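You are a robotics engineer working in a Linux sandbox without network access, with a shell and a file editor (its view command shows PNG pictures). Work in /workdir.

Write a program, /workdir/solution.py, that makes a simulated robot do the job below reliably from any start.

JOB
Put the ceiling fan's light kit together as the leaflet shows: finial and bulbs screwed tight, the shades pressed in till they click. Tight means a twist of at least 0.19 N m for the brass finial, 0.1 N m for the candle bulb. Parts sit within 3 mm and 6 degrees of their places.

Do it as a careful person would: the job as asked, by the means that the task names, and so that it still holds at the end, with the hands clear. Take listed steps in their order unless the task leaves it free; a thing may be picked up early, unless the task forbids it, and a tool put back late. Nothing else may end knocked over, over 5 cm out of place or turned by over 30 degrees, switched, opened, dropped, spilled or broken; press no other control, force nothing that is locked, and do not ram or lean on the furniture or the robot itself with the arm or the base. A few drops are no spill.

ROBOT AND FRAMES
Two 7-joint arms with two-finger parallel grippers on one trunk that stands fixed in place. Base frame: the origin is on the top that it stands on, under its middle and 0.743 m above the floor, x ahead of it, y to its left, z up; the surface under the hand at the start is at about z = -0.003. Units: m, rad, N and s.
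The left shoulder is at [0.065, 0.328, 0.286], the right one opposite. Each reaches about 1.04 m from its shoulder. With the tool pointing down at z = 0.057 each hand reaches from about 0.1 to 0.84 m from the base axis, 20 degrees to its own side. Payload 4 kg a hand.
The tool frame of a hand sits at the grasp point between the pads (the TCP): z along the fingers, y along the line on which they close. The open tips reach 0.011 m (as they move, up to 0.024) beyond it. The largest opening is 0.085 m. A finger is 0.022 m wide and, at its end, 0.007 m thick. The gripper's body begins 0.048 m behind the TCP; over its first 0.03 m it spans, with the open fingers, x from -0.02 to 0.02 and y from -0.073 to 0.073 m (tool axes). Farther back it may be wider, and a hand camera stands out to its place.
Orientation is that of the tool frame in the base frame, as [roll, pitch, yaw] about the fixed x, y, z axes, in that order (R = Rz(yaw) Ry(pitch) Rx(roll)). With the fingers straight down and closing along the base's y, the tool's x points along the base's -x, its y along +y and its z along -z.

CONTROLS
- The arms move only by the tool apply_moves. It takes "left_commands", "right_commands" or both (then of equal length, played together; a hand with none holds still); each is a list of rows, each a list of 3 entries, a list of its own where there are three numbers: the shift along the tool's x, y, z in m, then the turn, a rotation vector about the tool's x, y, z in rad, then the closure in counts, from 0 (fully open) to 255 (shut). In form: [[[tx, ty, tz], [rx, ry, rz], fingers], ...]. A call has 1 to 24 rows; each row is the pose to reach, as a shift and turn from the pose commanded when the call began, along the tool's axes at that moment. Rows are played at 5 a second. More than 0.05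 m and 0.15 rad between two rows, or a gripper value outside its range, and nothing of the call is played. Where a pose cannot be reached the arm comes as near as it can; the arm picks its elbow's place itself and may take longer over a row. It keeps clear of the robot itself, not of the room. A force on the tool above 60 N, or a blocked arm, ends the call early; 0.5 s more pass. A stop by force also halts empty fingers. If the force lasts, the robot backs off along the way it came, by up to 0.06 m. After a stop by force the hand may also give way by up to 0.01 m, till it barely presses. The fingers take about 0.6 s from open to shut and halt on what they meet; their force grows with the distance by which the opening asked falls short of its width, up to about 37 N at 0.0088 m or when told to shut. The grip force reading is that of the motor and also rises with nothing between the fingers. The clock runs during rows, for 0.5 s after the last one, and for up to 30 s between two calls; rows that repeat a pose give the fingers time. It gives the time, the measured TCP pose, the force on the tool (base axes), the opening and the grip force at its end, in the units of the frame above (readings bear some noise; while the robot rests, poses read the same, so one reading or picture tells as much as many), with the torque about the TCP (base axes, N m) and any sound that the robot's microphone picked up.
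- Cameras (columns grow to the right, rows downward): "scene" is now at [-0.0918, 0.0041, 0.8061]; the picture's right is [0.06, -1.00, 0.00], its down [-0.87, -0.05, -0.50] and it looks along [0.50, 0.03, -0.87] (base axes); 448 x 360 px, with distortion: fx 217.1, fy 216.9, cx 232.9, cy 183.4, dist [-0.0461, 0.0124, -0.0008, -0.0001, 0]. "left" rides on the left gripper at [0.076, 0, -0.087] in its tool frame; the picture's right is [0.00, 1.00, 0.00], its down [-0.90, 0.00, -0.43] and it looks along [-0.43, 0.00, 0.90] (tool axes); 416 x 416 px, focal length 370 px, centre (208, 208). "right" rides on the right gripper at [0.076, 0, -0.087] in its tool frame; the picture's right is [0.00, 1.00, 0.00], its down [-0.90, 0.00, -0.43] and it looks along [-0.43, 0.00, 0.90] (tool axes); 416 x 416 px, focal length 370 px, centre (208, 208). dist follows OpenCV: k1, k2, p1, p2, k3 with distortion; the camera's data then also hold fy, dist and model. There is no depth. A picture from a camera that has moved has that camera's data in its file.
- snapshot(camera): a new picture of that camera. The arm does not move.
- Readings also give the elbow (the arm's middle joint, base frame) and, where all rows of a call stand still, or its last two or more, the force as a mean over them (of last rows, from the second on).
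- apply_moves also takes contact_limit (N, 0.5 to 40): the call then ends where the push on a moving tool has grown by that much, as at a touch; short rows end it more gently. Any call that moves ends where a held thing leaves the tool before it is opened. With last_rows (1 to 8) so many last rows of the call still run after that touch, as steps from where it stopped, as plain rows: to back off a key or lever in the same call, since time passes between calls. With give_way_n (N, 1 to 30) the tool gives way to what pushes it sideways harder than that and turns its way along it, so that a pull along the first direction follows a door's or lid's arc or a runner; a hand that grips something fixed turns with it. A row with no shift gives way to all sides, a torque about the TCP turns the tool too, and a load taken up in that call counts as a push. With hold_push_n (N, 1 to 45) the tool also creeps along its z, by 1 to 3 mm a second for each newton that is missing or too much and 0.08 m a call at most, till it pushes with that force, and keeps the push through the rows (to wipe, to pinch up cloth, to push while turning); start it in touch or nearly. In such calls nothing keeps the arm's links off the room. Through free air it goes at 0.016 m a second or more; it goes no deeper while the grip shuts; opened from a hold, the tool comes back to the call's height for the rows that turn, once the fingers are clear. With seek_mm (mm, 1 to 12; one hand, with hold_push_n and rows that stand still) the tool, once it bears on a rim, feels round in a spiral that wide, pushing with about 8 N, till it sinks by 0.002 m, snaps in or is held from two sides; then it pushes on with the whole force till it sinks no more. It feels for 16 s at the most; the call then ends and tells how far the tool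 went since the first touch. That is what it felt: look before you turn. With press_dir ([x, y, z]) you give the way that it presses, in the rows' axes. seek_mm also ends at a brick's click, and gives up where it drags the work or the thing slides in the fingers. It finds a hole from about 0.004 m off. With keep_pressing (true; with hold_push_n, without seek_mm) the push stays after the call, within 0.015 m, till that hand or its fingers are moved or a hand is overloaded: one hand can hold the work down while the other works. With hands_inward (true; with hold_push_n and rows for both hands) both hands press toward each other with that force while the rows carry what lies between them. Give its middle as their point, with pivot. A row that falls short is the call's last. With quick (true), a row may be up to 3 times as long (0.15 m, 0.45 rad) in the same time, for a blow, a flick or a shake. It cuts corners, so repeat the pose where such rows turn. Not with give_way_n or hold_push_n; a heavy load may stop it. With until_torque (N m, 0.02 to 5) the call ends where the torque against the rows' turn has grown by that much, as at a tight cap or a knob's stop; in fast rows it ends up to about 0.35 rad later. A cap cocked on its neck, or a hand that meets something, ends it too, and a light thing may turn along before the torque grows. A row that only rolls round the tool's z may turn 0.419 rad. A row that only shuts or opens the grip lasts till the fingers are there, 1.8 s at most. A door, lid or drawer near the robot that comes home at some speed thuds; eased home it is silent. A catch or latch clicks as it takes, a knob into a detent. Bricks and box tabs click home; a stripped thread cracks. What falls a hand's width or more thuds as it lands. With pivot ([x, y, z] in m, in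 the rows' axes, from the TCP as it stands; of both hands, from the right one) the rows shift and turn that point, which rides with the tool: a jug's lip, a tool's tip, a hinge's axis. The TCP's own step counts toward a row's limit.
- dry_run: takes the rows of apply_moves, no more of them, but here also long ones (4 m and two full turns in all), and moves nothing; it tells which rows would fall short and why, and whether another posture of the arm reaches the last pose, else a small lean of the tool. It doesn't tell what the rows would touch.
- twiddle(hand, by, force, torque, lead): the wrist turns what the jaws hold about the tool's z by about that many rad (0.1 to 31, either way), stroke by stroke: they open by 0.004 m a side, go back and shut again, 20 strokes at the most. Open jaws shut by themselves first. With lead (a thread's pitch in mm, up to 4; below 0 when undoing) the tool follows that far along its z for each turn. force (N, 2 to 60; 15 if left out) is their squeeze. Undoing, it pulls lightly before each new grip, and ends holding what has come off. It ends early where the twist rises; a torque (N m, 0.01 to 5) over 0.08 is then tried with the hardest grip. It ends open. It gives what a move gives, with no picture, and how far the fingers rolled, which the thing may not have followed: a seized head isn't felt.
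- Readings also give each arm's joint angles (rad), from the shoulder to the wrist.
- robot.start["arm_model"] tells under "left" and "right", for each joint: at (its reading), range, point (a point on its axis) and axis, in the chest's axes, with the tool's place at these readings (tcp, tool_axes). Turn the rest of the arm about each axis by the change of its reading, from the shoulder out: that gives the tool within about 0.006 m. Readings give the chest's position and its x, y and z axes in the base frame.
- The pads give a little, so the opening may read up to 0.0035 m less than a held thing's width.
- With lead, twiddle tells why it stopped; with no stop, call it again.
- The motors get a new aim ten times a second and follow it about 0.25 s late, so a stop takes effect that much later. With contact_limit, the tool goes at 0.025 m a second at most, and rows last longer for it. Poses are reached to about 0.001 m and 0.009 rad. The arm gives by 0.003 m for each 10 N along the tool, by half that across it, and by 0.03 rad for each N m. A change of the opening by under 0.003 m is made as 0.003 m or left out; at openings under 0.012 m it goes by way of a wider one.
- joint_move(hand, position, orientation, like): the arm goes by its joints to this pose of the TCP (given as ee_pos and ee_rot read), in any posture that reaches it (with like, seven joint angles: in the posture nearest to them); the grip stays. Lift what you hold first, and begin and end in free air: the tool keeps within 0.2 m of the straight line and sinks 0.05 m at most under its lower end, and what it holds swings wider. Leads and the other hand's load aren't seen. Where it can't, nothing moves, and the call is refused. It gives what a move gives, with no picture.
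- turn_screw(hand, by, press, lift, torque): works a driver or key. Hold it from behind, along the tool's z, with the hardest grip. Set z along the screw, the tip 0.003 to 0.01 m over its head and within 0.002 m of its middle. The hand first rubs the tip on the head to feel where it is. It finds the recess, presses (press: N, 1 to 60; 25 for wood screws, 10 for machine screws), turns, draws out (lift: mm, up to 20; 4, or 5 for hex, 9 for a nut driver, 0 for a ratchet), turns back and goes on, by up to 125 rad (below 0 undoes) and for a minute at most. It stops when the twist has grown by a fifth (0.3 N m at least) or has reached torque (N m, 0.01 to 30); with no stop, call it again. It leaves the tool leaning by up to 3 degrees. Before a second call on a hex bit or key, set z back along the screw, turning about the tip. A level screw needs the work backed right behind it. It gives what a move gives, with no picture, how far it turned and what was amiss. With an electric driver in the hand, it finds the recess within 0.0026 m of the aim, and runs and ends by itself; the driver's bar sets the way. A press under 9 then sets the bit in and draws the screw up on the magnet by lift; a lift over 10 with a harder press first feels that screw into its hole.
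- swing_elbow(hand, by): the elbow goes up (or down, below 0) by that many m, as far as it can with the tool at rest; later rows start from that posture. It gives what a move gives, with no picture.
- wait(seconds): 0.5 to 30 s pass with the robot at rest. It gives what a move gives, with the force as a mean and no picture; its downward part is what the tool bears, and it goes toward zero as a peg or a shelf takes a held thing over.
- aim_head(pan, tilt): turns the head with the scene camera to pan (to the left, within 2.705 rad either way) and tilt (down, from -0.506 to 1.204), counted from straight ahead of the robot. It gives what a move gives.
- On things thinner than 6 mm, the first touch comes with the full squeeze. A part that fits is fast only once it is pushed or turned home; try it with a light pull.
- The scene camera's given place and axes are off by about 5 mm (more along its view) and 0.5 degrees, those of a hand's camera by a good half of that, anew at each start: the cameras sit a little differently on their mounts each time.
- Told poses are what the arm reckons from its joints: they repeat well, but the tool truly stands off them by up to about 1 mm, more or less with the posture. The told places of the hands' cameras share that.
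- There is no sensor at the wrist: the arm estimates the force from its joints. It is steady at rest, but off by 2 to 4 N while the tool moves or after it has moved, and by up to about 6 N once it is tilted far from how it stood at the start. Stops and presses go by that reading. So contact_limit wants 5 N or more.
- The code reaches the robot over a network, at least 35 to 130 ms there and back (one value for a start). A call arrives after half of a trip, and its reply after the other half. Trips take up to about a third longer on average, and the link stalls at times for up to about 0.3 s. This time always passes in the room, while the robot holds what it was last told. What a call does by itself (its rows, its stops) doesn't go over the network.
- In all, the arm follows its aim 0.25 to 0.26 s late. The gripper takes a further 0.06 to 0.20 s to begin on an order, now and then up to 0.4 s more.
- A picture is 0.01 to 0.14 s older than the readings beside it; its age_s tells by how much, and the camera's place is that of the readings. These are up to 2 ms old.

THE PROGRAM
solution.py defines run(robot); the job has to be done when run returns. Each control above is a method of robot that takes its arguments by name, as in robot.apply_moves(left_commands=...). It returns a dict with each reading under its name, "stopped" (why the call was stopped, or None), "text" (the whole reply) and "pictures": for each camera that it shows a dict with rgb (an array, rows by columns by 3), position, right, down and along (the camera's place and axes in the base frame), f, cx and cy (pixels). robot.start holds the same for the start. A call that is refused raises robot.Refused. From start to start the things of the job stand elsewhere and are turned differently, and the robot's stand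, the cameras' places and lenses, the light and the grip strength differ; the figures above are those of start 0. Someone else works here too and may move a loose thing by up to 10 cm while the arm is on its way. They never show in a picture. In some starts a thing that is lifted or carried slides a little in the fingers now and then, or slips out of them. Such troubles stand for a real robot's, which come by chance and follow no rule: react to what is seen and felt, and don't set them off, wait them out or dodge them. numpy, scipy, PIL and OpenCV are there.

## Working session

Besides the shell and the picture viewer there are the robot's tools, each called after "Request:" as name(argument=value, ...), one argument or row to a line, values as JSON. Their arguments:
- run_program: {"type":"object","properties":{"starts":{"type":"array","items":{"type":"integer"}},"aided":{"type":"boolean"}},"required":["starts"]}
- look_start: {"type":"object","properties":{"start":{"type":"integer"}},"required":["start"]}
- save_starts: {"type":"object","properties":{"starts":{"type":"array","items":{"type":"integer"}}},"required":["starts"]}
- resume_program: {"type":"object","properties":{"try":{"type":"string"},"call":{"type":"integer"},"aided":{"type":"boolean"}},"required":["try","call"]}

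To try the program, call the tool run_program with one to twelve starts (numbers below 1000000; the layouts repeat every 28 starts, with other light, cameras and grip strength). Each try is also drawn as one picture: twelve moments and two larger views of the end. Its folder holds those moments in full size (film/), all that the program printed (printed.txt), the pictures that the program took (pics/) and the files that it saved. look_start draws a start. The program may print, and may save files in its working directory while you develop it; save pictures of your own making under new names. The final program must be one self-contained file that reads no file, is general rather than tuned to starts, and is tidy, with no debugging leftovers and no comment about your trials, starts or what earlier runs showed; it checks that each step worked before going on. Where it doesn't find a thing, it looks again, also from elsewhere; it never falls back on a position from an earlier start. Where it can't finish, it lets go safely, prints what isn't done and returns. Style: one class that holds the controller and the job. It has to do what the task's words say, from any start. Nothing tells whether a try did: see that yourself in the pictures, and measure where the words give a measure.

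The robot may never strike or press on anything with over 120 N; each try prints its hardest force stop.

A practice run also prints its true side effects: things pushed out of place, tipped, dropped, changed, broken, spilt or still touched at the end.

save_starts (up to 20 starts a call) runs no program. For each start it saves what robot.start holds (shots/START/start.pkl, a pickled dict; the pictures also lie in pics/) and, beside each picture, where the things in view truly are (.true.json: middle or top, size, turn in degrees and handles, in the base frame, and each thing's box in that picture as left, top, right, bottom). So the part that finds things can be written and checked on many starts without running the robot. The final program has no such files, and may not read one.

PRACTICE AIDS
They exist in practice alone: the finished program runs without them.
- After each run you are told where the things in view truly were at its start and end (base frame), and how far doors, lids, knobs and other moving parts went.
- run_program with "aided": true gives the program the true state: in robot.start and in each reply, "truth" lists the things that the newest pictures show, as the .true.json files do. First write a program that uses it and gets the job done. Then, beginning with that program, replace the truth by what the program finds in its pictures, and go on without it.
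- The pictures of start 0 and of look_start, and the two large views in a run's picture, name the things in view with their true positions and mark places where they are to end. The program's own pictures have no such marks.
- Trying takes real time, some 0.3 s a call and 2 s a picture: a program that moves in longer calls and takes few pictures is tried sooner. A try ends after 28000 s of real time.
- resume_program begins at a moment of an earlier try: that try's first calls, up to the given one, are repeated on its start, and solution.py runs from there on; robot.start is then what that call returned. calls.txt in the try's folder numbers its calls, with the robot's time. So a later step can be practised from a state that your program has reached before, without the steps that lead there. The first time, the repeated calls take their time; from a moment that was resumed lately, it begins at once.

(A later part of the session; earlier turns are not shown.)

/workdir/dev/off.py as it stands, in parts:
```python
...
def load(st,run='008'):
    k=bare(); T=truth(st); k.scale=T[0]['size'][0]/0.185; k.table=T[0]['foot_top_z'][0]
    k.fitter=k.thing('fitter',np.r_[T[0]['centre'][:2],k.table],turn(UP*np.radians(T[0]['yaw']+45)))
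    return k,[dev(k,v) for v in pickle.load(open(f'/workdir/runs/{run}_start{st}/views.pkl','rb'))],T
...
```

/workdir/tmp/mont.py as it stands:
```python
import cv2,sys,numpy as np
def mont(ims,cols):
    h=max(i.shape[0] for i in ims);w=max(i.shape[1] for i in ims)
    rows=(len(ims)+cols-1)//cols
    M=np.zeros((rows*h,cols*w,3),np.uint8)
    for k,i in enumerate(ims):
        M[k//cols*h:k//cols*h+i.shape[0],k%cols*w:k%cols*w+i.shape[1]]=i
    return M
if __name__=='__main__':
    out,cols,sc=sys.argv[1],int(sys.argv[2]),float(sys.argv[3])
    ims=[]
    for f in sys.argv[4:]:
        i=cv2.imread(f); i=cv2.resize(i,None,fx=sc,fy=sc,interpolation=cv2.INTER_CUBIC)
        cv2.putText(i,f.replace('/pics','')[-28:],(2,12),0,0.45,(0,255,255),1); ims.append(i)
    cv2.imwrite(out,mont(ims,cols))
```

View /workdir/runs/050_start26/pics/000_scene.png

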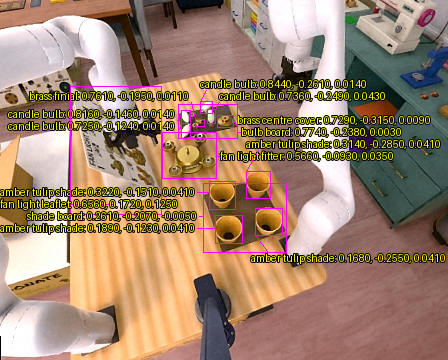

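View /workdir/start0/pics/000_scene.png

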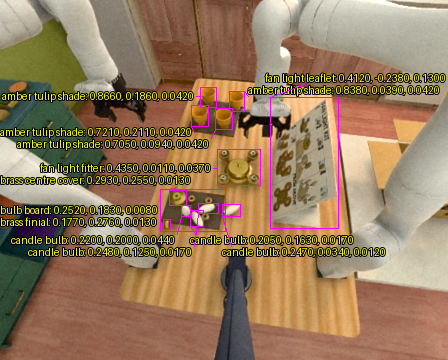

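```bash
cd /workdir && ls shots | sort -n | tr '\n' ' '; echo; ls shots/26 shots/26/pics 2>/dev/null; python3 - <<'E'
import json,glob,os,numpy as np
for s in sorted(map(int,os.listdir('shots'))):
    T={}
    for f in glob.glob(f'shots/{s}/pics/*.true.json'):
        d=json.load(open(f))
        L=d if isinstance(d,list) else d.get('things',d)
        for t in L:
            T.setdefault(t['name'],t)
    if s==0: print(T.keys()); print(T['fan light leaflet'])
    def g(n):
        t=T.get(n)
        if not t: return '      -        '
        p=t.get('middle') or t.get('top')
        return '(%5.2f,%5.2f,%4.0f)'%(p[0],p[1],t.get('turn',t.get('turn_deg',0)) or 0)
    print(s,'fit',g('fan light fitter'),'leaf',g('fan light leaflet'),'bb',g('bulb board'),'sb',g('shade board'),[ (n,np.round(t.get('middle') or t.get('top'),2).tolist()) for n,t in T.items() if 'cart' in n or 'flap' in n][:1])
E
```

```text
0 1 2 3 4 5 6 7 8 9 10 12 13 28 29 31 32 33 34 35 36 37 38 41 56 57 59 60 61 68 
dict_keys(['fan light fitter', 'brass centre cover', 'brass finial', 'candle bulb', 'amber tulip shade', 'fan light leaflet', 'bulb board'])
{'name': 'fan light leaflet', 'centre': [0.412, -0.238, 0.13], 'size': [0.42, 0.193, 0.265], 'yaw': 175.0, 'tilt': 0, 'foot_top_z': [-0.003, 0.263], 'box': [270, 97, 338, 228]}Traceback (most recent call last):
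  File "<stdin>", line 15, in <module>
  File "<stdin>", line 14, in g
TypeError: 'NoneType' object is not subscriptable
```

```bash
cd /workdir && cat tmp/t.sh; wc -l runs/049_start26/trace.txt; cut -c1-170 runs/049_start26/trace.txt | head -150
```

```text
#!/bin/bash
# t.sh RUN START FROM_T TO_T [grep -v pattern] : compact trace between two robot times
f=$(printf '/workdir/runs/%03d_start%s/trace.txt' $1 $2)
awk -v a=$3 -v b=$4 '$1>=a && $1<=b' $f | grep -v "${5:-#[0-9]* joint}" | sed 's/stopped in row/row/; s/; the commanded.*one *//; s/; the commanded.*//; s/  */ /g' | cut -c1-${W:-190}
616 runs/049_start26/trace.txt
   0.0     0 >get_ready
   1.3     0  #1 apply l [0.4568, 0.0563, 0.3605]  F[0.2, -0.3, -0.7] M0.15 w0.0853 rows4  
   1.3     0     off [-0.4  0.5  0.5]
   2.7     0  #2 apply r [0.5081, -0.476, 0.3599]  F[1.3, -1.1, -1.7] M-0.09 w0.0853 rows4  
   5.7     0  #3 joint r [0.3261, -0.4916, 0.4516]  dq 0.07 q[-0.48 -0.1   0.05  1.5   0.01  1.6  -2.01]  
   8.8     0  #4 joint l [0.3256, 0.4921, 0.4511]  dq 0.04 q[-0.51 -0.1   0.04  1.5   0.    1.6   2.  ]  
  14.6     0  #5 joint l [0.319, 0.1769, 0.6169]  dq 0.01 q[ 0.31 -0.39 -0.    1.36 -0.2   1.48  0.26]  
  14.6     0  snap left v0 [0.32  0.176 0.733] [ 0.22 -0.15 -0.96]
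  17.8     0  #7 joint l [0.214, 0.0836, 0.66]  dq 0.03 q[ 0.54 -0.42  0.    1.31 -0.44  1.53  1.09]  
  17.8     0  snap left v1 [0.164 0.086 0.765] [ 0.4  -0.3  -0.87]
  21.3     0  #9 joint l [0.3257, 0.4923, 0.451]  dq 0.06 q[-0.49 -0.1   0.06  1.5   0.01  1.6   1.09]  
  27.2     0  #10 joint r [0.3477, -0.0542, 0.6645]  dq 0.08 q[ 0.82 -0.11 -0.06  1.02  0.16  1.54 -0.2 ]  
  27.2     0  snap right v2 [ 0.348 -0.054  0.78 ] [ 0.22  0.16 -0.96]
  31.6     0  #12 joint r [0.3258, -0.4914, 0.4511]  dq 0.08 q[-0.47 -0.1   0.06  1.5   0.01  1.6  -0.2 ]  
  31.6     6  found <fitter [ 0.5637 -0.0929  0.05  ] [0.74 0.67 0.  ] 0.69>
  31.6    11  found <leaflet [0.6644 0.0759 0.0495] [-1.  -0.1  0. ] 0.66>
  31.6    11  found <leaflet [0.7388 0.083  0.0495] [-1.  -0.1  0. ] 0.42>
  31.6    11  found <leaflet [0.5582 0.0656 0.0495] [-1.  -0.1  0. ] 0.42>
  31.6    11  found <leaflet [0.607  0.0703 0.0495] [-1.   -0.09  0.  ] 0.41>
  31.6    11  found <leaflet [0.4926 0.0593 0.0496] [-1.  -0.1  0. ] 0.35>
  45.8    11  #13 joint l [0.6046, 0.2229, 0.4598]  dq 0.02 q[ 0.58  0.18 -0.02  1.57  0.94  1.04  1.69]  
  48.1    11  #14 joint l [0.3999, -0.0399, 0.1972]  dq 0.03 q[ 1.03  0.35 -0.03  2.02  0.91  0.5   1.64]  
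  48.1    11  snap left v3 [ 0.293 -0.005  0.228] [ 0.81 -0.26 -0.52]
  52.8    11  #16 joint l [0.5734, -0.0613, 0.1848]  dq 0.01 q[ 0.51  0.72 -0.01  1.29 -0.36  0.9   0.36]  
  52.8    11  snap left v4 [ 0.625 -0.074  0.288] [-0.26 -0.08 -0.96]
  56.5    11  #18 joint l [0.5059, -0.1784, 0.1814]  dq 0.02 q[ 1.13  1.07  0.02  0.69  0.62  1.5  -0.21]  
  56.5    11  snap left v5 [ 0.504 -0.272  0.25 ] [ 0.21  0.66 -0.72]
  59.4    11  #20 joint l [0.5794, 0.2769, 0.3611]  dq 0.01 q[ 0.29  0.48  0.01  1.09  0.31  1.55 -0.21]  
  62.2    11  #21 joint l [0.3256, 0.4915, 0.4517]  dq 0.04 q[-0.51 -0.1   0.03  1.5   0.01  1.6  -0.22]  
  65.2    11  #22 joint r [0.6253, -0.219, 0.2752]  dq 0.01 q[-0.14  0.68 -0.    1.19 -0.65  1.4   0.25]  
  66.2    11  #23 joint r [0.6253, -0.2204, 0.2249]  dq 0.02 q[-0.15  0.72 -0.02  1.27 -0.66  1.29  0.33]  
  66.2    11  snap right v6 [ 0.7   -0.276  0.293] [-0.41  0.56 -0.71]
  71.7    11  #25 joint r [0.5327, -0.0686, 0.1838]  dq 0.04 q[ 0.52  0.63 -0.04  1.38  0.11  1.11  1.91]  
  71.7    11  snap right v7 [ 0.466 -0.019  0.264] [ 0.4  -0.3  -0.87]
  81.7    11  #27 joint r [0.4942, -0.1862, 0.167]  dq 0.02 q[ 0.02  0.36 -0.    2.14 -1.06  0.52 -1.31]  
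  81.7    11  snap right v8 [ 0.428 -0.276  0.198] [ 0.5   0.69 -0.53]
  83.5    11  #29 joint r [0.4723, -0.2165, 0.2569]  dq 0.02 q[-0.05  0.14  0.02  2.05 -0.73  0.76 -1.62]  
  86.7    11  #30 joint r [0.3258, -0.4918, 0.4517]  dq 0.06 q[-0.49 -0.1   0.06  1.5   0.    1.6  -1.31]  
  86.7    13  >search [..] .
  92.1    13   #31 joint l [0.2685, 0.2494, 0.3419]  dq 0.04 q[-0.14 -0.29  0.03  2.06 -0.38  1.38  0.92]  
  92.1    13   snap left v9 [0.321 0.237 0.446] [-0.26 -0.08 -0.96]
  97.6    13   #33 joint l [0.0542, 0.1539, 0.318]  dq 0.04 q[ 1.67 -0.3  -0.03  2.06  0.06  1.4   1.12]  
  97.6    13   snap left v10 [-0.025  0.129  0.4  ] [ 0.47  0.15 -0.87]
  97.6    19   found no board
  97.6    19   found no cover
  97.6    24   found no shade
  97.6    28   found no bulb
  97.6    33   found no board
  97.6    39   found no finial
 129.8    39   #35 joint l [0.3262, 0.4916, 0.4517]  dq 0.11 q[-0.44 -0.1   0.09  1.5   0.01  1.61  1.11]  
 133.9    39   #36 joint l [0.68, 0.2374, 0.3286]  dq 0.00 q[ 0.07  0.34  0.    1.63 -0.34  0.51  0.49]  
 133.9    39   snap left v11 [0.681 0.237 0.445] [ 0.25 -0.08 -0.96]
 137.6    39   #38 joint l [0.6992, -0.0193, 0.2596]  dq 0.01 q[0.75 0.98 0.01 0.63 0.63 1.4  0.18]  
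 137.6    39   snap left v12 [ 0.698 -0.113  0.329] [ 0.21  0.66 -0.72]
 137.6    49   found no board
 137.6    50   found no cover
 137.6    53   found no shade
 137.6    61   found no bulb
 137.6    71   found no board
 137.6    75   found no finial
 170.0    75   #40 joint l [0.6003, 0.3728, 0.3954]  dq 0.04 q[0.12 0.44 0.04 1.07 0.3  1.49 0.18]  
 172.4    75   #41 joint l [0.3256, 0.4915, 0.4518]  dq 0.00 q[-0.55 -0.1   0.    1.5   0.    1.6   0.17]  
 178.4    75   #42 joint l [0.4264, 0.1354, 0.3335]  dq 0.03 q[ 0.03  0.08 -0.03  1.89 -0.69  1.07  1.98]  
 178.4    75   snap left v13 [0.398 0.122 0.445] [ 0.22 -0.16 -0.96]
 185.8    75   #44 joint l [0.4221, -0.0996, 0.3104]  dq 0.00 q[ 1.12  0.53 -0.    1.23  0.48  1.33 -0.28]  
 185.8    75   snap left v14 [ 0.427 -0.174  0.4  ] [ 0.15  0.47 -0.87]
 185.8    85   found no board
 185.8    85   found no cover
 185.8    91   found no shade
 185.8    96   found <bulb [ 0.7254 -0.1227  0.0134] [-0.84  0.55 -0.  ] 0.71>
 185.8   107   found no board
 185.8   112   found <finial [ 0.7353 -0.1652  0.0063] [-0.6   0.71 -0.38] 0.49>
 220.8   112   #46 joint l [0.3257, 0.4919, 0.4516]  dq 0.08 q[-0.48 -0.1   0.06  1.5   0.01  1.6  -0.3 ]  
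 224.5   112   #47 joint l [0.715, 0.422, 0.3334]  dq 0.01 q[-0.18  0.44 -0.01  1.4  -0.09  0.69 -0.25]  
 224.5   112   snap left v15 [0.719 0.453 0.446] [ 0.22 -0.16 -0.96]
 226.8   112   #49 joint l [0.7851, 0.1982, 0.4137]  dq 0.04 q[ 0.21  0.42  0.02  1.46  0.21  0.24 -0.66]  
 230.0   112   #50 joint l [0.734, 0.2046, 0.2952]  dq 0.02 q[ 0.51  0.71  0.02  1.18  0.87  1.1  -0.96]  
 230.0   112   snap left v16 [0.747 0.156 0.4  ] [ 0.15  0.47 -0.87]
 230.0   121   found no board
 230.0   121   found no cover
 230.0   124   found no shade
 230.0   135   found no bulb
 230.0   143   found no board
 261.1   143   #52 joint l [0.7324, 0.2035, 0.3458]  dq 0.01 q[ 0.51  0.68  0.01  1.08  0.84  1.19 -0.85]  
 264.5   143   #53 joint l [0.3255, 0.4913, 0.4513]  dq 0.02 q[-0.53 -0.1   0.02  1.5   0.    1.6  -0.96]  
 270.4   144   #54 joint r [0.6854, -0.09, 0.3336]  dq 0.04 q[ 0.34  0.46 -0.04  1.37  0.02  0.69  0.41]  
 270.4   144   snap right v17 [ 0.68  -0.06   0.445] [ 0.26 -0.08 -0.96]
 274.0   144   #56 joint r [0.7732, -0.2638, 0.311]  dq 0.01 q[-0.03  0.74  0.01  0.86 -0.31  1.18 -0.53]  
 274.0   144   snap right v18 [ 0.801 -0.333  0.399] [-0.    0.5  -0.87]
 274.0   144   refit <bulb [ 0.7257 -0.1242  0.0143] [-0.83  0.55  0.08] 0.77> [v17 v18] True
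 274.0   144   refit <finial [ 0.7353 -0.1652  0.0063] [-0.6   0.71 -0.38] 0.49> [v17 v18] False
 274.0   151   found <board [ 0.7737 -0.2377 -0.0023] [-0.99  0.1   0.  ] 0.70>
 274.0   151   found <board [ 0.7784 -0.192  -0.0023] [ 0.99 -0.1   0.  ] 0.59>
 274.0   152   found <cover [ 0.7295 -0.3147  0.0093] [ 0.   -0.03  1.  ] 0.73>
 274.0   157   found no shade
 274.0   163   found <bulb [ 0.8437 -0.2605  0.0149] [ 0.57 -0.82  0.07] 0.76>
 274.0   163   found <bulb [ 0.736  -0.2486  0.0435] [-0.   -0.02  1.  ] 0.75>
 274.0   163   found <bulb [ 0.815  -0.1463  0.015 ] [-1.    0.01  0.01] 0.74>
 274.0   168   found <finial [ 0.7625 -0.1944  0.012 ] [0.72 0.68 0.12] 0.55>
 301.2   168   #58 joint r [0.3255, -0.4918, 0.4515]  dq 0.08 q[-0.48 -0.1   0.07  1.5   0.    1.6  -0.53]  
 308.5   168   #59 joint r [0.2742, -0.1858, 0.3341]  dq 0.01 q[-0.11 -0.07  0.01  2.03 -0.58  1.46  1.68]  
 308.5   168   snap right v19 [ 0.303 -0.172  0.445] [-0.22  0.16 -0.96]
 313.0   168   #61 joint r [0.1518, 0.0439, 0.3184]  dq 0.05 q[ 1.32  0.24 -0.05  1.55  0.05  1.42  0.51]  
 313.0   168   snap right v20 [0.126 0.123 0.399] [ 0.16 -0.47 -0.87]
 313.0   175   found <shade [ 0.189  -0.1224  0.0416] [ 0. -0.  1.] 0.88>
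 313.0   175   found <shade [ 0.3212 -0.1501  0.0416] [ 0. -0.  1.] 0.86>
 313.0   175   found <shade [ 0.3127 -0.2831  0.0415] [0. 0. 1.] 0.83>
 313.0   175   found <shade [ 0.1674 -0.2541  0.0416] [0. 0. 1.] 0.83>
 323.3   175   #63 joint r [0.3877, -0.1959, 0.3887]  dq 0.08 q[0.46 0.06 0.06 1.53 0.02 1.51 0.52]  
 326.3   175   #64 joint r [0.3258, -0.4917, 0.4517]  dq 0.07 q[-0.48 -0.1   0.06  1.5   0.01  1.6   0.5 ]  
 326.3   175 STEP at call 64 scale 1.012 table -0.0079
 326.3   175 >secure_bulb
 326.3   175  >fetch <bulb [ 0.8437 -0.2605  0.0149] [ 0.57 -0.82  0.07] 0.76>
 326.3   176   plans <bulb [ 0.8437 -0.2605  0.0149] [ 0.57 -0.82  0.07] 0.76> 5 [plan(-3.9 right direct=False z=[ 0.28 -0.2  -0.94] lean=105)]
 333.1   176   #65 joint r [0.8624, -0.3722, 0.4379]  dq 0.04 q[ 0.04  0.56  0.04  1.51 -0.46 -0.36  1.19]  
 334.9   176   #66 joint r [0.7547, -0.2283, 0.0839]  dq 0.01 q[ 0.33  0.95  0.    1.82 -0.68 -0.75  1.03]  
 334.9   176   snap right v21 [ 0.717 -0.168  0.175] [ 0.57 -0.41 -0.72]
 342.0   176   #68 joint r [0.8131, -0.2654, 0.1265]  dq 0.03 q[ 0.14  0.98  0.02  0.93  0.14  0.87 -1.09]  
 342.0   176   snap right v22 [ 0.825 -0.318  0.229] [ 0.08  0.26 -0.96]
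 342.0   176   refit <bulb [ 0.844  -0.2609  0.0151] [ 0.58 -0.81  0.06] 0.71> [v21 v22] True
 342.0   176   refit <bulb [ 0.844  -0.2609  0.015 ] [ 0.58 -0.81  0.06] 0.71> [v21 v22] True
 342.0   177   plans <bulb [ 0.844  -0.2609  0.015 ] [ 0.58 -0.81  0.06] 0.71> 6 [plan(-3.0 right direct=False z=[ 0.41 -0.38 -0.83] lean=120)]
 343.9   177   #70 apply r [0.8133, -0.2652, 0.1268]  F[-0.2, -0.8, -0.7] M-0.03 w0.0376 rows2  
 346.2   177   #71 joint r [0.8168, -0.2372, 0.0795]  dq 0.04 q[ 0.33  1.13  0.03  0.87  0.61  0.94 -1.62]  
 346.2   177   snap right v23 [ 0.815 -0.259  0.193] [ 0.18 -0.04 -0.98]
 346.2   177   refit <bulb [ 0.8437 -0.2611  0.0155] [ 0.58 -0.81  0.06] 0.75> [v21 v22 v23] True
 347.1   177   #73 apply r [0.824, -0.2436, 0.0681]  F[-0.9, -1.0, -0.1] M0.01 w0.0376 rows1  
 347.1   177      off [0.6 0.6 0.4]
 349.6   177   #74 apply r [0.8415, -0.2621, 0.0301]  F[-1.1, -0.6, 0.7] M0.13 w0.0376 rows10  
 350.9   177   #75 apply r [0.8414, -0.262, 0.0301]  F[-1.0, -0.6, 1.0] M0.11 w0.032 rows2  
 352.6   177   #76 apply r [0.8412, -0.2622, 0.0894]  F[-0.8, -0.2, -1.0] M-0.08 w0.032 rows5  
 352.6   177 >put_down right
 352.6   177  plans <bulb [ 0.5656 -0.2727  0.0121] [1. 0. 0.] 0.00> 0 []
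 352.6   177  plans <bulb [ 0.5656 -0.2727  0.0121] [0.91 0.41 0.  ] 0.00> 4 [plan(1.3 right direct=True z=[-0.2  -0.59 -0.78] lean=65)]
 352.6   177  !put_down RuntimeError('there is no clear way for the right arm')
 352.6   177 >take_stock
 352.6   177  >withdraw
 354.9   177   #77 apply r [0.8414, -0.2619, 0.1746]  F[0.6, -0.6, -0.8] M-0.05 w0.032 rows6  
 357.6   177   #78 joint r [0.7628, -0.3174, 0.4773]  dq 0.03 q[-0.03  0.58 -0.02  0.69 -0.07  1.28 -1.27]  
 360.4   177   #79 joint r [0.3251, -0.4912, 0.4514]  dq 0.09 q[-0.46 -0.1   0.07  1.5   0.01  1.6  -1.43]  
 371.3   177  #80 joint l [0.4555, 0.019, 0.3547]  dq 0.00 q[ 0.4   0.3  -0.    1.46 -0.47  1.23  2.54]  
 371.3   177  snap left v24 [0.383 0.038 0.444] [ 0.4  -0.29 -0.87]
 380.1   177  #82 joint l [0.634, 0.0471, 0.3541]  dq 0.01 q[ 0.28  0.59  0.01  0.99 -0.4   1.3  -0.21]  
 380.1   178  snap left v25 [0.697 0.086 0.444] [-0.29 -0.4  -0.87]
 380.1   178  refit <fitter [ 0.5661 -0.092   0.0424] [0.74 0.67 0.  ] 0.75> [v24 v25] True
 383.2   178  #84 joint l [0.3259, 0.492, 0.4513]  dq 0.03 q[-0.52 -0.1   0.02  1.5   0.    1.6  -0.21]  
 383.2   178 STEP at call 84 scale 1.012 table -0.0079
 383.2   178 >put_down right
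 383.2   178  plans <bulb [ 0.3261 -0.002   0.0124] [-0.81  0.59  0.  ] 0.00> 16 [plan(14.3 right direct=True z=[ 0.21 -0.15 -0.97] lean=75)]
 395.4   178  #85 joint r [0.3255, -0.0002, 0.0871]  dq 0.07 q[ 0.5   0.7  -0.07  1.8  -0.56  0.93  2.36]  
```

```bash
cd /workdir && cut -c1-170 runs/049_start26/trace.txt | tail -n +150 | grep -v '#[0-9]* \(joint\|apply\)\|snap\|refit\| off ' | head -120
```

```text
 399.0   178  >let_go right 0.0434
 401.4   178 STEP at call 89 scale 1.012 table -0.0079
 401.4   178 >fetch <cover [ 0.7295 -0.3147  0.0093] [ 0.   -0.03  1.  ] 0.73>
 401.4   178  plans <cover [ 0.7295 -0.3147  0.0093] [ 0.   -0.03  1.  ] 0.73> 0 []
 425.0   180  plans <cover [ 0.7294 -0.3161  0.0092] [-0.03  0.01  1.  ] 0.76> 0 []
 425.0   180  plans <bulb [ 0.736  -0.2486  0.0435] [-0.   -0.02  1.  ] 0.75> 5 [plan(21.2 right direct=True z=[ 0.17 -0.28 -0.94] lean=20)]
 425.0   180  >fetch <bulb [ 0.736  -0.2486  0.0435] [-0.   -0.02  1.  ] 0.75>
 425.0   181   plans <bulb [ 0.736  -0.2486  0.0435] [-0.   -0.02  1.  ] 0.75> 6 [plan(20.3 right direct=True z=[ 0.    0.02 -1.  ] lean=0)]
 444.4   182   plans <bulb [ 0.7355 -0.2494  0.0438] [ 0.01 -0.    1.  ] 0.78> 7 [plan(19.8 right direct=True z=[ 0.53 -0.22 -0.82] lean=35)]
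 459.0   183 >put_down right
 459.0   183  plans <bulb [ 0.5661 -0.332   0.0124] [1. 0. 0.] 0.00> 0 []
 459.0   183  plans <bulb [ 0.5661 -0.332   0.0124] [0.91 0.41 0.  ] 0.00> 0 []
 459.0   183  plans <bulb [ 0.5661 -0.332   0.0124] [0.67 0.74 0.  ] 0.00> 0 []
 459.0   183  plans <bulb [ 0.5661 -0.332   0.0124] [0.31 0.95 0.  ] 0.00> 0 []
 459.0   184  plans <bulb [ 0.5661 -0.332   0.0124] [-0.1   0.99  0.  ] 0.00> 0 []
 459.0   184  plans <bulb [ 0.5661 -0.332   0.0124] [-0.5   0.87  0.  ] 0.00> 0 []
 459.0   184  plans <bulb [ 0.5661 -0.332   0.0124] [-0.81  0.59  0.  ] 0.00> 0 []
 459.0   184  plans <bulb [ 0.5661 -0.332   0.0124] [-0.98  0.21  0.  ] 0.00> 0 []
 459.0   184  plans <bulb [ 0.5661 -0.332   0.0124] [-0.98 -0.21  0.  ] 0.00> 0 []
 459.0   185  plans <bulb [ 0.5661 -0.332   0.0124] [-0.81 -0.59  0.  ] 0.00> 0 []
 459.0   185  plans <bulb [ 0.5661 -0.332   0.0124] [-0.5  -0.87  0.  ] 0.00> 0 []
 459.0   185  plans <bulb [ 0.5661 -0.332   0.0124] [-0.1  -0.99  0.  ] 0.00> 0 []
 459.0   185  plans <bulb [ 0.5661 -0.332   0.0124] [ 0.31 -0.95  0.  ] 0.00> 0 []
 459.0   185  plans <bulb [ 0.5661 -0.332   0.0124] [ 0.67 -0.74  0.  ] 0.00> 0 []
 459.0   186  plans <bulb [ 0.5661 -0.332   0.0124] [ 0.91 -0.41  0.  ] 0.00> 0 []
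 459.0   186  plans <bulb [ 0.5661 -0.302   0.0124] [1. 0. 0.] 0.00> 0 []
 459.0   186  !put_down RuntimeError('there is no clear way for the right arm')
 459.0   186 >take_stock
 459.0   186  >withdraw
 464.1   186   !call Refused('it found no way there; nothing moved')
 466.9   186   !call Refused('it found no way there; nothing moved')
 497.8   186 STEP at call 121 scale 1.012 table -0.0079
 497.8   186 >put_down right
 497.8   187  plans <bulb [ 0.5655 -0.3023  0.0121] [1. 0. 0.] 0.00> 0 []
 497.8   187  plans <bulb [ 0.5655 -0.3023  0.0121] [0.91 0.41 0.  ] 0.00> 0 []
 497.8   187  plans <bulb [ 0.5655 -0.3023  0.0121] [0.67 0.74 0.  ] 0.00> 0 []
 497.8   187  plans <bulb [ 0.5655 -0.3023  0.0121] [0.31 0.95 0.  ] 0.00> 0 []
 497.8   187  plans <bulb [ 0.5655 -0.3023  0.0121] [-0.1   0.99  0.  ] 0.00> 0 []
 497.8   188  plans <bulb [ 0.5655 -0.3023  0.0121] [-0.5   0.87  0.  ] 0.00> 0 []
 497.8   188  plans <bulb [ 0.5655 -0.3023  0.0121] [-0.81  0.59  0.  ] 0.00> 0 []
 497.8   188  plans <bulb [ 0.5655 -0.3023  0.0121] [-0.98  0.21  0.  ] 0.00> 0 []
 497.8   188  plans <bulb [ 0.5655 -0.3023  0.0121] [-0.98 -0.21  0.  ] 0.00> 0 []
 497.8   188  plans <bulb [ 0.5655 -0.3023  0.0121] [-0.81 -0.59  0.  ] 0.00> 0 []
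 497.8   189  plans <bulb [ 0.5655 -0.3023  0.0121] [-0.5  -0.87  0.  ] 0.00> 0 []
 497.8   189  plans <bulb [ 0.5655 -0.3023  0.0121] [-0.1  -0.99  0.  ] 0.00> 0 []
 497.8   189  plans <bulb [ 0.5655 -0.3023  0.0121] [ 0.31 -0.95  0.  ] 0.00> 0 []
 497.8   189  plans <bulb [ 0.5655 -0.3023  0.0121] [ 0.67 -0.74  0.  ] 0.00> 0 []
 497.8   189  plans <bulb [ 0.5655 -0.3023  0.0121] [ 0.91 -0.41  0.  ] 0.00> 0 []
 497.8   190  plans <bulb [ 0.5055 -0.3323  0.0121] [1. 0. 0.] 0.00> 0 []
 497.8   190  !put_down RuntimeError('there is no clear way for the right arm')
 497.8   190 >take_stock
 497.8   190  >withdraw
 516.3   190 STEP at call 128 scale 1.012 table -0.0079
 516.3   190 >put_down right
 516.3   190  plans <bulb [ 0.4758 -0.3326  0.0123] [1. 0. 0.] 0.00> 0 []
 516.3   191  plans <bulb [ 0.4758 -0.3326  0.0123] [0.91 0.41 0.  ] 0.00> 0 []
 516.3   191  plans <bulb [ 0.4758 -0.3326  0.0123] [0.67 0.74 0.  ] 0.00> 0 []
 516.3   191  plans <bulb [ 0.4758 -0.3326  0.0123] [0.31 0.95 0.  ] 0.00> 0 []
 516.3   191  plans <bulb [ 0.4758 -0.3326  0.0123] [-0.1   0.99  0.  ] 0.00> 0 []
 516.3   191  plans <bulb [ 0.4758 -0.3326  0.0123] [-0.5   0.87  0.  ] 0.00> 0 []
 516.3   192  plans <bulb [ 0.4758 -0.3326  0.0123] [-0.81  0.59  0.  ] 0.00> 0 []
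 516.3   192  plans <bulb [ 0.4758 -0.3326  0.0123] [-0.98  0.21  0.  ] 0.00> 0 []
 516.3   192  plans <bulb [ 0.4758 -0.3326  0.0123] [-0.98 -0.21  0.  ] 0.00> 0 []
 516.3   192  plans <bulb [ 0.4758 -0.3326  0.0123] [-0.81 -0.59  0.  ] 0.00> 0 []
 516.3   192  plans <bulb [ 0.4758 -0.3326  0.0123] [-0.5  -0.87  0.  ] 0.00> 0 []
 516.3   193  plans <bulb [ 0.4758 -0.3326  0.0123] [-0.1  -0.99  0.  ] 0.00> 0 []
 516.3   193  plans <bulb [ 0.4758 -0.3326  0.0123] [ 0.31 -0.95  0.  ] 0.00> 0 []
 516.3   193  plans <bulb [ 0.4758 -0.3326  0.0123] [ 0.67 -0.74  0.  ] 0.00> 0 []
 516.3   193  plans <bulb [ 0.4758 -0.3326  0.0123] [ 0.91 -0.41  0.  ] 0.00> 0 []
 516.3   193  plans <bulb [ 0.4458 -0.3026  0.0123] [1. 0. 0.] 0.00> 0 []
 516.3   193  !put_down RuntimeError('there is no clear way for the right arm')
 516.3   193 >take_stock
 516.3   193  >withdraw
 531.3   194 STEP at call 134 scale 1.012 table -0.0079
 531.3   194 >put_down right
 531.3   194  plans <bulb [ 0.5058 -0.3024  0.0126] [1. 0. 0.] 0.00> 0 []
 531.3   194  plans <bulb [ 0.5058 -0.3024  0.0126] [0.91 0.41 0.  ] 0.00> 0 []
 531.3   195  plans <bulb [ 0.5058 -0.3024  0.0126] [0.67 0.74 0.  ] 0.00> 0 []
 531.3   195  plans <bulb [ 0.5058 -0.3024  0.0126] [0.31 0.95 0.  ] 0.00> 0 []
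 531.3   195  plans <bulb [ 0.5058 -0.3024  0.0126] [-0.1   0.99  0.  ] 0.00> 0 []
 531.3   195  plans <bulb [ 0.5058 -0.3024  0.0126] [-0.5   0.87  0.  ] 0.00> 0 []
 531.3   195  plans <bulb [ 0.5058 -0.3024  0.0126] [-0.81  0.59  0.  ] 0.00> 0 []
 531.3   196  plans <bulb [ 0.5058 -0.3024  0.0126] [-0.98  0.21  0.  ] 0.00> 0 []
 531.3   196  plans <bulb [ 0.5058 -0.3024  0.0126] [-0.98 -0.21  0.  ] 0.00> 0 []
 531.3   196  plans <bulb [ 0.5058 -0.3024  0.0126] [-0.81 -0.59  0.  ] 0.00> 0 []
 531.3   196  plans <bulb [ 0.5058 -0.3024  0.0126] [-0.5  -0.87  0.  ] 0.00> 0 []
 531.3   196  plans <bulb [ 0.5058 -0.3024  0.0126] [-0.1  -0.99  0.  ] 0.00> 0 []
 531.3   197  plans <bulb [ 0.5058 -0.3024  0.0126] [ 0.31 -0.95  0.  ] 0.00> 0 []
 531.3   197  plans <bulb [ 0.5058 -0.3024  0.0126] [ 0.67 -0.74  0.  ] 0.00> 0 []
 531.3   197  plans <bulb [ 0.5058 -0.3024  0.0126] [ 0.91 -0.41  0.  ] 0.00> 0 []
 531.3   197  plans <bulb [ 0.4458 -0.3324  0.0126] [1. 0. 0.] 0.00> 0 []
 531.3   197  !put_down RuntimeError('there is no clear way for the right arm')
 531.3   197 >take_stock
 531.3   197  >withdraw
 554.3   198 STEP at call 141 scale 1.012 table -0.0079
 554.3   198 >put_down right
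 554.3   198  plans <bulb [ 0.5058 -0.3025  0.0122] [1. 0. 0.] 0.00> 0 []
 554.3   198  plans <bulb [ 0.5058 -0.3025  0.0122] [0.91 0.41 0.  ] 0.00> 0 []
 554.3   198  plans <bulb [ 0.5058 -0.3025  0.0122] [0.67 0.74 0.  ] 0.00> 0 []
 554.3   199  plans <bulb [ 0.5058 -0.3025  0.0122] [0.31 0.95 0.  ] 0.00> 0 []
 554.3   199  plans <bulb [ 0.5058 -0.3025  0.0122] [-0.1   0.99  0.  ] 0.00> 0 []
 554.3   199  plans <bulb [ 0.5058 -0.3025  0.0122] [-0.5   0.87  0.  ] 0.00> 0 []
 554.3   199  plans <bulb [ 0.5058 -0.3025  0.0122] [-0.81  0.59  0.  ] 0.00> 0 []
 554.3   199  plans <bulb [ 0.5058 -0.3025  0.0122] [-0.98  0.21  0.  ] 0.00> 0 []
 554.3   200  plans <bulb [ 0.5058 -0.3025  0.0122] [-0.98 -0.21  0.  ] 0.00> 0 []
 554.3   200  plans <bulb [ 0.5058 -0.3025  0.0122] [-0.81 -0.59  0.  ] 0.00> 0 []
 554.3   200  plans <bulb [ 0.5058 -0.3025  0.0122] [-0.5  -0.87  0.  ] 0.00> 0 []
 554.3   200  plans <bulb [ 0.5058 -0.3025  0.0122] [-0.1  -0.99  0.  ] 0.00> 0 []
 554.3   200  plans <bulb [ 0.5058 -0.3025  0.0122] [ 0.31 -0.95  0.  ] 0.00> 0 []
 554.3   201  plans <bulb [ 0.5058 -0.3025  0.0122] [ 0.67 -0.74  0.  ] 0.00> 0 []
 554.3   201  plans <bulb [ 0.5058 -0.3025  0.0122] [ 0.91 -0.41  0.  ] 0.00> 0 []
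 554.3   201  plans <bulb [ 0.4458 -0.3325  0.0122] [1. 0. 0.] 0.00> 0 []
 554.3   201  !put_down RuntimeError('there is no clear way for the right arm')
 554.3   201 >take_stock
 554.3   201  >withdraw
 577.6   201 STEP at call 149 scale 1.012 table -0.0079
 577.6   201 >put_down right
 577.6   202  plans <bulb [ 0.5057 -0.3325  0.0121] [1. 0. 0.] 0.00> 0 []
 577.6   202  plans <bulb [ 0.5057 -0.3325  0.0121] [0.91 0.41 0.  ] 0.00> 0 []
 577.6   202  plans <bulb [ 0.5057 -0.3325  0.0121] [0.67 0.74 0.  ] 0.00> 0 []
```

Request:
save_starts(
  starts=[14,16,17,18,19,20,21,22,23,24,25,26,43,54,55,67,82,83,95,111],
)

```text
shots/14: start.pkl, pics/000_scene.true.json, pics/000_right.true.json, pics/000_left.true.json
shots/16: start.pkl, pics/000_scene.true.json, pics/000_right.true.json, pics/000_left.true.json
shots/17: start.pkl, pics/000_scene.true.json, pics/000_right.true.json, pics/000_left.true.json
shots/18: start.pkl, pics/000_scene.true.json, pics/000_right.true.json, pics/000_left.true.json
shots/19: start.pkl, pics/000_scene.true.json, pics/000_right.true.json, pics/000_left.true.json
shots/20: start.pkl, pics/000_scene.true.json, pics/000_right.true.json, pics/000_left.true.json
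shots/21: start.pkl, pics/000_scene.true.json, pics/000_right.true.json, pics/000_left.true.json
shots/22: start.pkl, pics/000_scene.true.json, pics/000_right.true.json, pics/000_left.true.json
shots/23: start.pkl, pics/000_scene.true.json, pics/000_right.true.json, pics/000_left.true.json
shots/24: start.pkl, pics/000_scene.true.json, pics/000_right.true.json, pics/000_left.true.json
shots/25: start.pkl, pics/000_scene.true.json, pics/000_right.true.json, pics/000_left.true.json
shots/26: start.pkl, pics/000_scene.true.json, pics/000_right.true.json, pics/000_left.true.json
shots/43: start.pkl, pics/000_scene.true.json, pics/000_right.true.json, pics/000_left.true.json
shots/54: start.pkl, pics/000_scene.true.json, pics/000_right.true.json, pics/000_left.true.json
shots/55: start.pkl, pics/000_scene.true.json, pics/000_right.true.json, pics/000_left.true.json
start 67: the simulator could not run this start; take another
shots/82: start.pkl, pics/000_scene.true.json, pics/000_right.true.json, pics/000_left.true.json
start 83: the simulator could not run this start; take another
start 95: the simulator could not run this start; take another
start 111: the simulator could not run this start; take another
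```

```bash
cd /workdir && cat > tmp/lay.py <<'E'
import json,glob,os,pickle,numpy as np
for s in sorted(map(int,os.listdir('shots')),key=lambda s:(s%28,s)):
    T={};A=[]
    for f in glob.glob(f'shots/{s}/pics/*.true.json'):
        d=json.load(open(f))
        L=d if isinstance(d,list) else d.get('things',d)
        for t in L:
            T.setdefault(t['name'],t);A.append(t)
    def g(n):
        t=T.get(n)
        if not t: return '        -         '
        p=t['centre']
        return '(%5.2f,%5.2f,%4.0f)'%(p[0],p[1],t['yaw'])
    st=pickle.load(open(f'shots/{s}/start.pkl','rb'))
    print('%3d %2d'%(s,s%28),g('fan light fitter')[:12],'lf',g('fan light leaflet'),'bb',g('bulb board'),'sb',g('shade board'),np.round(st['head pan, tilt'],2).tolist(),[n for n in T if n not in('fan light fitter', 'brass centre cover', 'brass finial', 'candle bulb', 'amber tulip shade', 'fan light leaflet', 'bulb board','shade board')])
E
python3 tmp/lay.py
```

```text
  0  0 ( 0.43, 0.01 lf ( 0.41,-0.24, 175) bb ( 0.25, 0.18, 175) sb         -          [0.06, 1.05] []
 28  0 ( 0.43, 0.01 lf ( 0.41,-0.24, 175) bb ( 0.25, 0.18, 175) sb         -          [0.15, 0.96] []
 56  0 ( 0.43, 0.01 lf ( 0.41,-0.24, 175) bb ( 0.25, 0.18, 175) sb         -          [0.18, 0.96] []
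  1  1 ( 0.46, 0.13 lf ( 0.39,-0.17,-170) bb ( 0.22, 0.21,-175) sb         -          [0.22, 1.01] []
 29  1 ( 0.46, 0.13 lf ( 0.39,-0.17,-170) bb ( 0.22, 0.21,-175) sb         -          [0.3, 0.99] []
 57  1 ( 0.46, 0.13 lf ( 0.39,-0.17,-170) bb         -          sb         -          [0.37, 1.0] []
  2  2 ( 0.51, 0.12 lf ( 0.62,-0.14,-179) bb ( 0.27, 0.24,-177) sb         -          [0.32, 0.93] []
  3  3 ( 0.47, 0.05 lf ( 0.54,-0.24, 162) bb ( 0.25, 0.21, 180) sb ( 0.77, 0.13, 166) [0.27, 0.99] []
 31  3 ( 0.47, 0.05 lf ( 0.54,-0.24, 162) bb ( 0.25, 0.21, 180) sb ( 0.77, 0.13, 166) [0.16, 0.99] []
 59  3 ( 0.47, 0.05 lf ( 0.54,-0.24, 162) bb ( 0.25, 0.21, 180) sb         -          [0.48, 1.04] []
  4  4 ( 0.42, 0.01 lf ( 0.37,-0.24, 171) bb ( 0.24, 0.17, 176) sb ( 0.75, 0.12, 173) [0.2, 1.0] []
 32  4 ( 0.42, 0.01 lf ( 0.37,-0.24, 171) bb ( 0.24, 0.17, 176) sb         -          [0.13, 1.02] []
 60  4 ( 0.42, 0.01 lf ( 0.37,-0.24, 171) bb ( 0.24, 0.17, 176) sb ( 0.75, 0.12, 173) [0.29, 1.0] []
  5  5 ( 0.47, 0.08 lf ( 0.41,-0.22,-178) bb ( 0.26, 0.21, 174) sb         -          [0.22, 0.95] []
 33  5 ( 0.47, 0.08 lf ( 0.41,-0.23,-178) bb ( 0.26, 0.21, 174) sb         -          [0.51, 1.01] []
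 61  5 ( 0.47, 0.08 lf ( 0.41,-0.22,-178) bb ( 0.26, 0.21, 174) sb ( 0.78, 0.16, 174) [0.19, 0.86] []
  6  6 ( 0.49, 0.10 lf ( 0.50,-0.17, 165) bb ( 0.29, 0.22,-180) sb         -          [0.26, 0.94] []
 34  6 ( 0.49, 0.10 lf ( 0.50,-0.17, 165) bb ( 0.29, 0.22,-180) sb         -          [0.26, 0.95] []
  7  7 ( 0.53, 0.11 lf ( 0.56,-0.15,-171) bb ( 0.27, 0.25, 178) sb         -          [0.26, 0.94] []
 35  7 ( 0.53, 0.11 lf ( 0.56,-0.15,-171) bb ( 0.27, 0.25, 178) sb         -          [0.28, 0.93] []
  8  8 ( 0.48, 0.02 lf ( 0.55,-0.25,-174) bb ( 0.25, 0.18, 175) sb         -          [0.32, 1.0] []
 36  8 ( 0.48, 0.02 lf ( 0.55,-0.25,-174) bb ( 0.25, 0.18, 175) sb ( 0.76, 0.14, 175) [0.09, 0.96] []
  9  9 ( 0.48, 0.10 lf ( 0.46,-0.20,-179) bb ( 0.24, 0.23, 180) sb         -          [0.18, 1.06] []
 37  9 ( 0.48, 0.10 lf ( 0.46,-0.20,-179) bb ( 0.24, 0.23, 180) sb         -          [0.46, 1.01] []
 10 10 ( 0.53, 0.16 lf ( 0.62,-0.13,-178) bb ( 0.27, 0.25,-174) sb         -          [0.4, 0.94] []
 38 10 ( 0.53, 0.16 lf ( 0.62,-0.13,-178) bb ( 0.27, 0.25,-174) sb         -          [0.32, 0.95] []
 12 12 ( 0.53, 0.19 lf ( 0.53,-0.08,-169) bb ( 0.27, 0.28,-174) sb         -          [0.35, 0.94] []
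 68 12 ( 0.53, 0.19 lf ( 0.53,-0.08,-169) bb ( 0.27, 0.28,-174) sb         -          [0.36, 0.94] []
 13 13 ( 0.50,-0.00 lf ( 0.41,-0.24, 170) bb ( 0.23, 0.21, 176) sb         -          [0.24, 0.98] []
 41 13 ( 0.50, 0.00 lf ( 0.41,-0.24, 170) bb ( 0.23, 0.21, 176) sb         -          [0.16, 0.98] []
 14 14 ( 0.51, 0.03 lf ( 0.41,-0.20, 178) bb         -          sb         -          [0.35, 1.0] ['keep carton short first flap']
 43 15 ( 0.52, 0.07 lf ( 0.43,-0.17, 177) bb ( 0.24, 0.24, 174) sb         -          [0.22, 0.97] ['keep carton short first flap']
 16 16 ( 0.52, 0.09 lf ( 0.46,-0.19,-173) bb ( 0.29, 0.20, 180) sb         -          [-0.12, 1.03] []
 17 17 ( 0.48, 0.07 lf ( 0.56,-0.17, 172) bb ( 0.22, 0.21,-178) sb         -          [0.26, 1.0] []
 18 18 ( 0.51, 0.08 lf ( 0.46,-0.22, 175) bb ( 0.27, 0.20, 168) sb ( 0.82, 0.18, 173) [0.31, 1.01] []
 19 19 ( 0.51, 0.09 lf ( 0.43,-0.21, 180) bb ( 0.30, 0.22, 177) sb         -          [0.16, 0.94] []
 20 20 ( 0.53, 0.02 lf ( 0.46,-0.24,-178) bb ( 0.30, 0.19, 177) sb         -          [0.21, 0.95] []
 21 21 ( 0.47, 0.06 lf ( 0.35,-0.17, 166) bb ( 0.26, 0.22, 175) sb         -          [0.51, 0.87] []
 22 22 ( 0.50, 0.18 lf ( 0.54,-0.11,-173) bb ( 0.27, 0.26,-175) sb         -          [0.42, 1.02] []
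 23 23 ( 0.50, 0.04 lf ( 0.54,-0.22, 178) bb ( 0.28, 0.21, 174) sb         -          [0.26, 0.96] []
 24 24 ( 0.53, 0.12 lf ( 0.45,-0.15,-169) bb ( 0.28, 0.24, 177) sb         -          [0.17, 0.96] []
 25 25 ( 0.43, 0.03 lf ( 0.55,-0.24,-172) bb ( 0.24, 0.19, 177) sb         -          [0.22, 0.99] []
 26 26 ( 0.57,-0.09 lf ( 0.66, 0.17,   6) bb ( 0.77,-0.24,  -6) sb ( 0.26,-0.21,  -2) [-0.38, 1.0] []
 54 26 ( 0.57,-0.09 lf ( 0.66, 0.17,   6) bb         -          sb ( 0.26,-0.21,  -2) [-0.46, 0.93] []
 82 26 ( 0.57,-0.09 lf ( 0.66, 0.17,   6) bb ( 0.77,-0.24,  -6) sb ( 0.26,-0.21,  -2) [-0.26, 0.89] []
 55 27 ( 0.51, 0.07 lf ( 0.57,-0.22, 162) bb ( 0.26, 0.20,-178) sb ( 0.77, 0.18, 176) [0.44, 1.02] []
```

```bash
cd /workdir; grep -l "way\[0\]" bak/*.py | head -3; cat dev/build.sh; cat dev/off.py | head -80
```

```text
bak/v042.py
bak/v044.py
bak/v045.py
#!/bin/bash
# usage: build.sh [final | STOP_AFTER MAX_SETBACKS [RESUME]]
cd /workdir; cat src/*.py > solution.py
if [ "$1" != final ]; then printf '\n\nSTOP_AFTER, MAX_SETBACKS, RESUME = %s, %s, "%s"\n' ${1:-99} ${2:-99} "${3:+/workdir/$3}" >> solution.py; cat dev/hooks.py >> solution.py; fi
python3 -m py_compile solution.py && wc -l solution.py
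"""offline helpers"""
import pickle,json,glob,time,sys,os
os.environ['OMP_NUM_THREADS']='1'; os.environ['OPENBLAS_NUM_THREADS']='1'
sys.path.insert(0,'/workdir/tmp')
from mont import mont
_src=''.join(open(f).read() for f in sorted(glob.glob('/workdir/src/*.py'))); open('/workdir/tmp/all.py','w').write(_src)
exec(compile(_src,'/workdir/tmp/all.py','exec'))
cv2.setNumThreads(1)
np.set_printoptions(precision=4,suppress=True,linewidth=170)
STARTS=[0,1,2,4,5,6,7,8,9,10,12,13]
def truth(st): return json.load(open(f'/workdir/shots/{st}/pics/000_scene.true.json'))['things']
def bare():
    k=LightKit.__new__(LightKit); k.scale=1.0; k.mounted={}; k.mount={c:np.zeros(6) for c in ('left','right','scene')}; k.table=0.0; k.loose=[]; k.fitter=None; k.leaflet=None
    return k
def dev(k,v):
    if 'tool' in v:
        b=hand_balls(v.get('width',0.085)); b[:,:3]=b[:,:3]@v['tool'][1].T+v['tool'][0]
    else: b=np.zeros((0,4))
    w=k.develop(v['cam'],v,b); w.tag=v['tag']; w.raw=v['rgb']; w.truth=v.get('truth'); return w
def load(st,run='008'):
    k=bare(); T=truth(st); k.scale=T[0]['size'][0]/0.185; k.table=T[0]['foot_top_z'][0]
    k.fitter=k.thing('fitter',np.r_[T[0]['centre'][:2],k.table],turn(UP*np.radians(T[0]['yaw']+45)))
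    return k,[dev(k,v) for v in pickle.load(open(f'/workdir/runs/{run}_start{st}/views.pkl','rb'))],T
def draw(k,view,things,z=2,crop=None,size=None,label=''):
    im=cv2.resize(view.raw[...,::-1],None,fx=z,fy=z,interpolation=cv2.INTER_CUBIC)
    for t in things:
        _,px,_=k.contour(t,view,things,3)
        for u in (px+0.5)*z-0.5: cv2.circle(im,(int(round(u[0])),int(round(u[1]))),1 if z>=2 else 0,{'bulb':(0,0,255),'holder':(0,255,0)}.get(t.kind,(255,0,0)),-1)
    if crop is not None:
        c=(k.project(view,crop[0])+0.5)*z; r=int(crop[1]*view.f/np.linalg.norm(view.at-crop[0])*z)
        im=cv2.getRectSubPix(im,(2*r,2*r),(float(c[0]),float(c[1])))
    if size: im=cv2.resize(im,(size,size),interpolation=cv2.INTER_AREA)
    cv2.putText(im,label,(2,14),0,0.5,(255,255,0),2)
    return im
FLAT=[0.01,0.01,0.01,0,0,0.1]
def stream(f):
    out=[]; f=open(f,'rb')
    while True:
        try: out.append(pickle.load(f))
        except Exception: return out
def rundir(r,st=None): return glob.glob(f'/workdir/runs/{int(r):03d}_start{"*" if st is None else st}')[0]
def revive(rec):
    import copy
    k=LightKit.__new__(LightKit); k.phantoms=[]; k.vain_searches=0; k.foiled=[]; vars(k).update(copy.deepcopy(rec['state'][0])); k.now=rec['state'][1]; return k
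def view(rec):
    k=revive(rec); k.robot=Record(snapshot=lambda camera:{'pictures':{camera:rec['pic']}}); v=k.snap(rec['hand']); v.raw=rec['pic']['rgb']; v.truth=rec['truth']; v.n=rec['n']; return v
def head(f,n):
    out=[]; f=open(f,'rb')
    for i in range(n):
        try: out.append(pickle.load(f))
        except Exception: break
    return out
def pick(f,ns):
    f=open(f,'rb'); out={}
    for i in range(max(ns)+1):
        r=pickle.load(f)
        if i in ns: out[i]=r
    return out
```

```bash
cd /workdir && python3 - <<'E'
import pickle,numpy as np,cv2,json
ims=[]
for s in (26,82,12,13):
    st=pickle.load(open(f'shots/{s}/start.pkl','rb'))
    P=st['pictures']['scene']
    im=cv2.resize(P['rgb'],None,fx=2,fy=2,interpolation=cv2.INTER_CUBIC).copy()
    A=np.column_stack([P['right'],P['down'],P['along']])
    def pr(p):
        l=(np.array(p)-P['position'])@A
        u=l[:2]/l[2]; r2=u@u; u=u*(1-0.0461*r2+0.0124*r2*r2)
        return tuple((2*(u*P['f']+[P['cx'],P['cy']])).astype(int).tolist())
    for x in np.arange(0,1.11,0.1):
        for y in np.arange(-0.6,0.61,0.1):
            c=(255,0,0) if abs(y)<0.01 or abs(x-0.5)<0.01 else (0,0,255)
            cv2.circle(im,pr([x,y,-0.005]),2,c,-1)
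    ims.append(im)
cv2.imwrite('tmp/v.png',np.vstack([np.hstack(ims[:2]),np.hstack(ims[2:])])[...,::-1])
E
```

```text
(no output)
```

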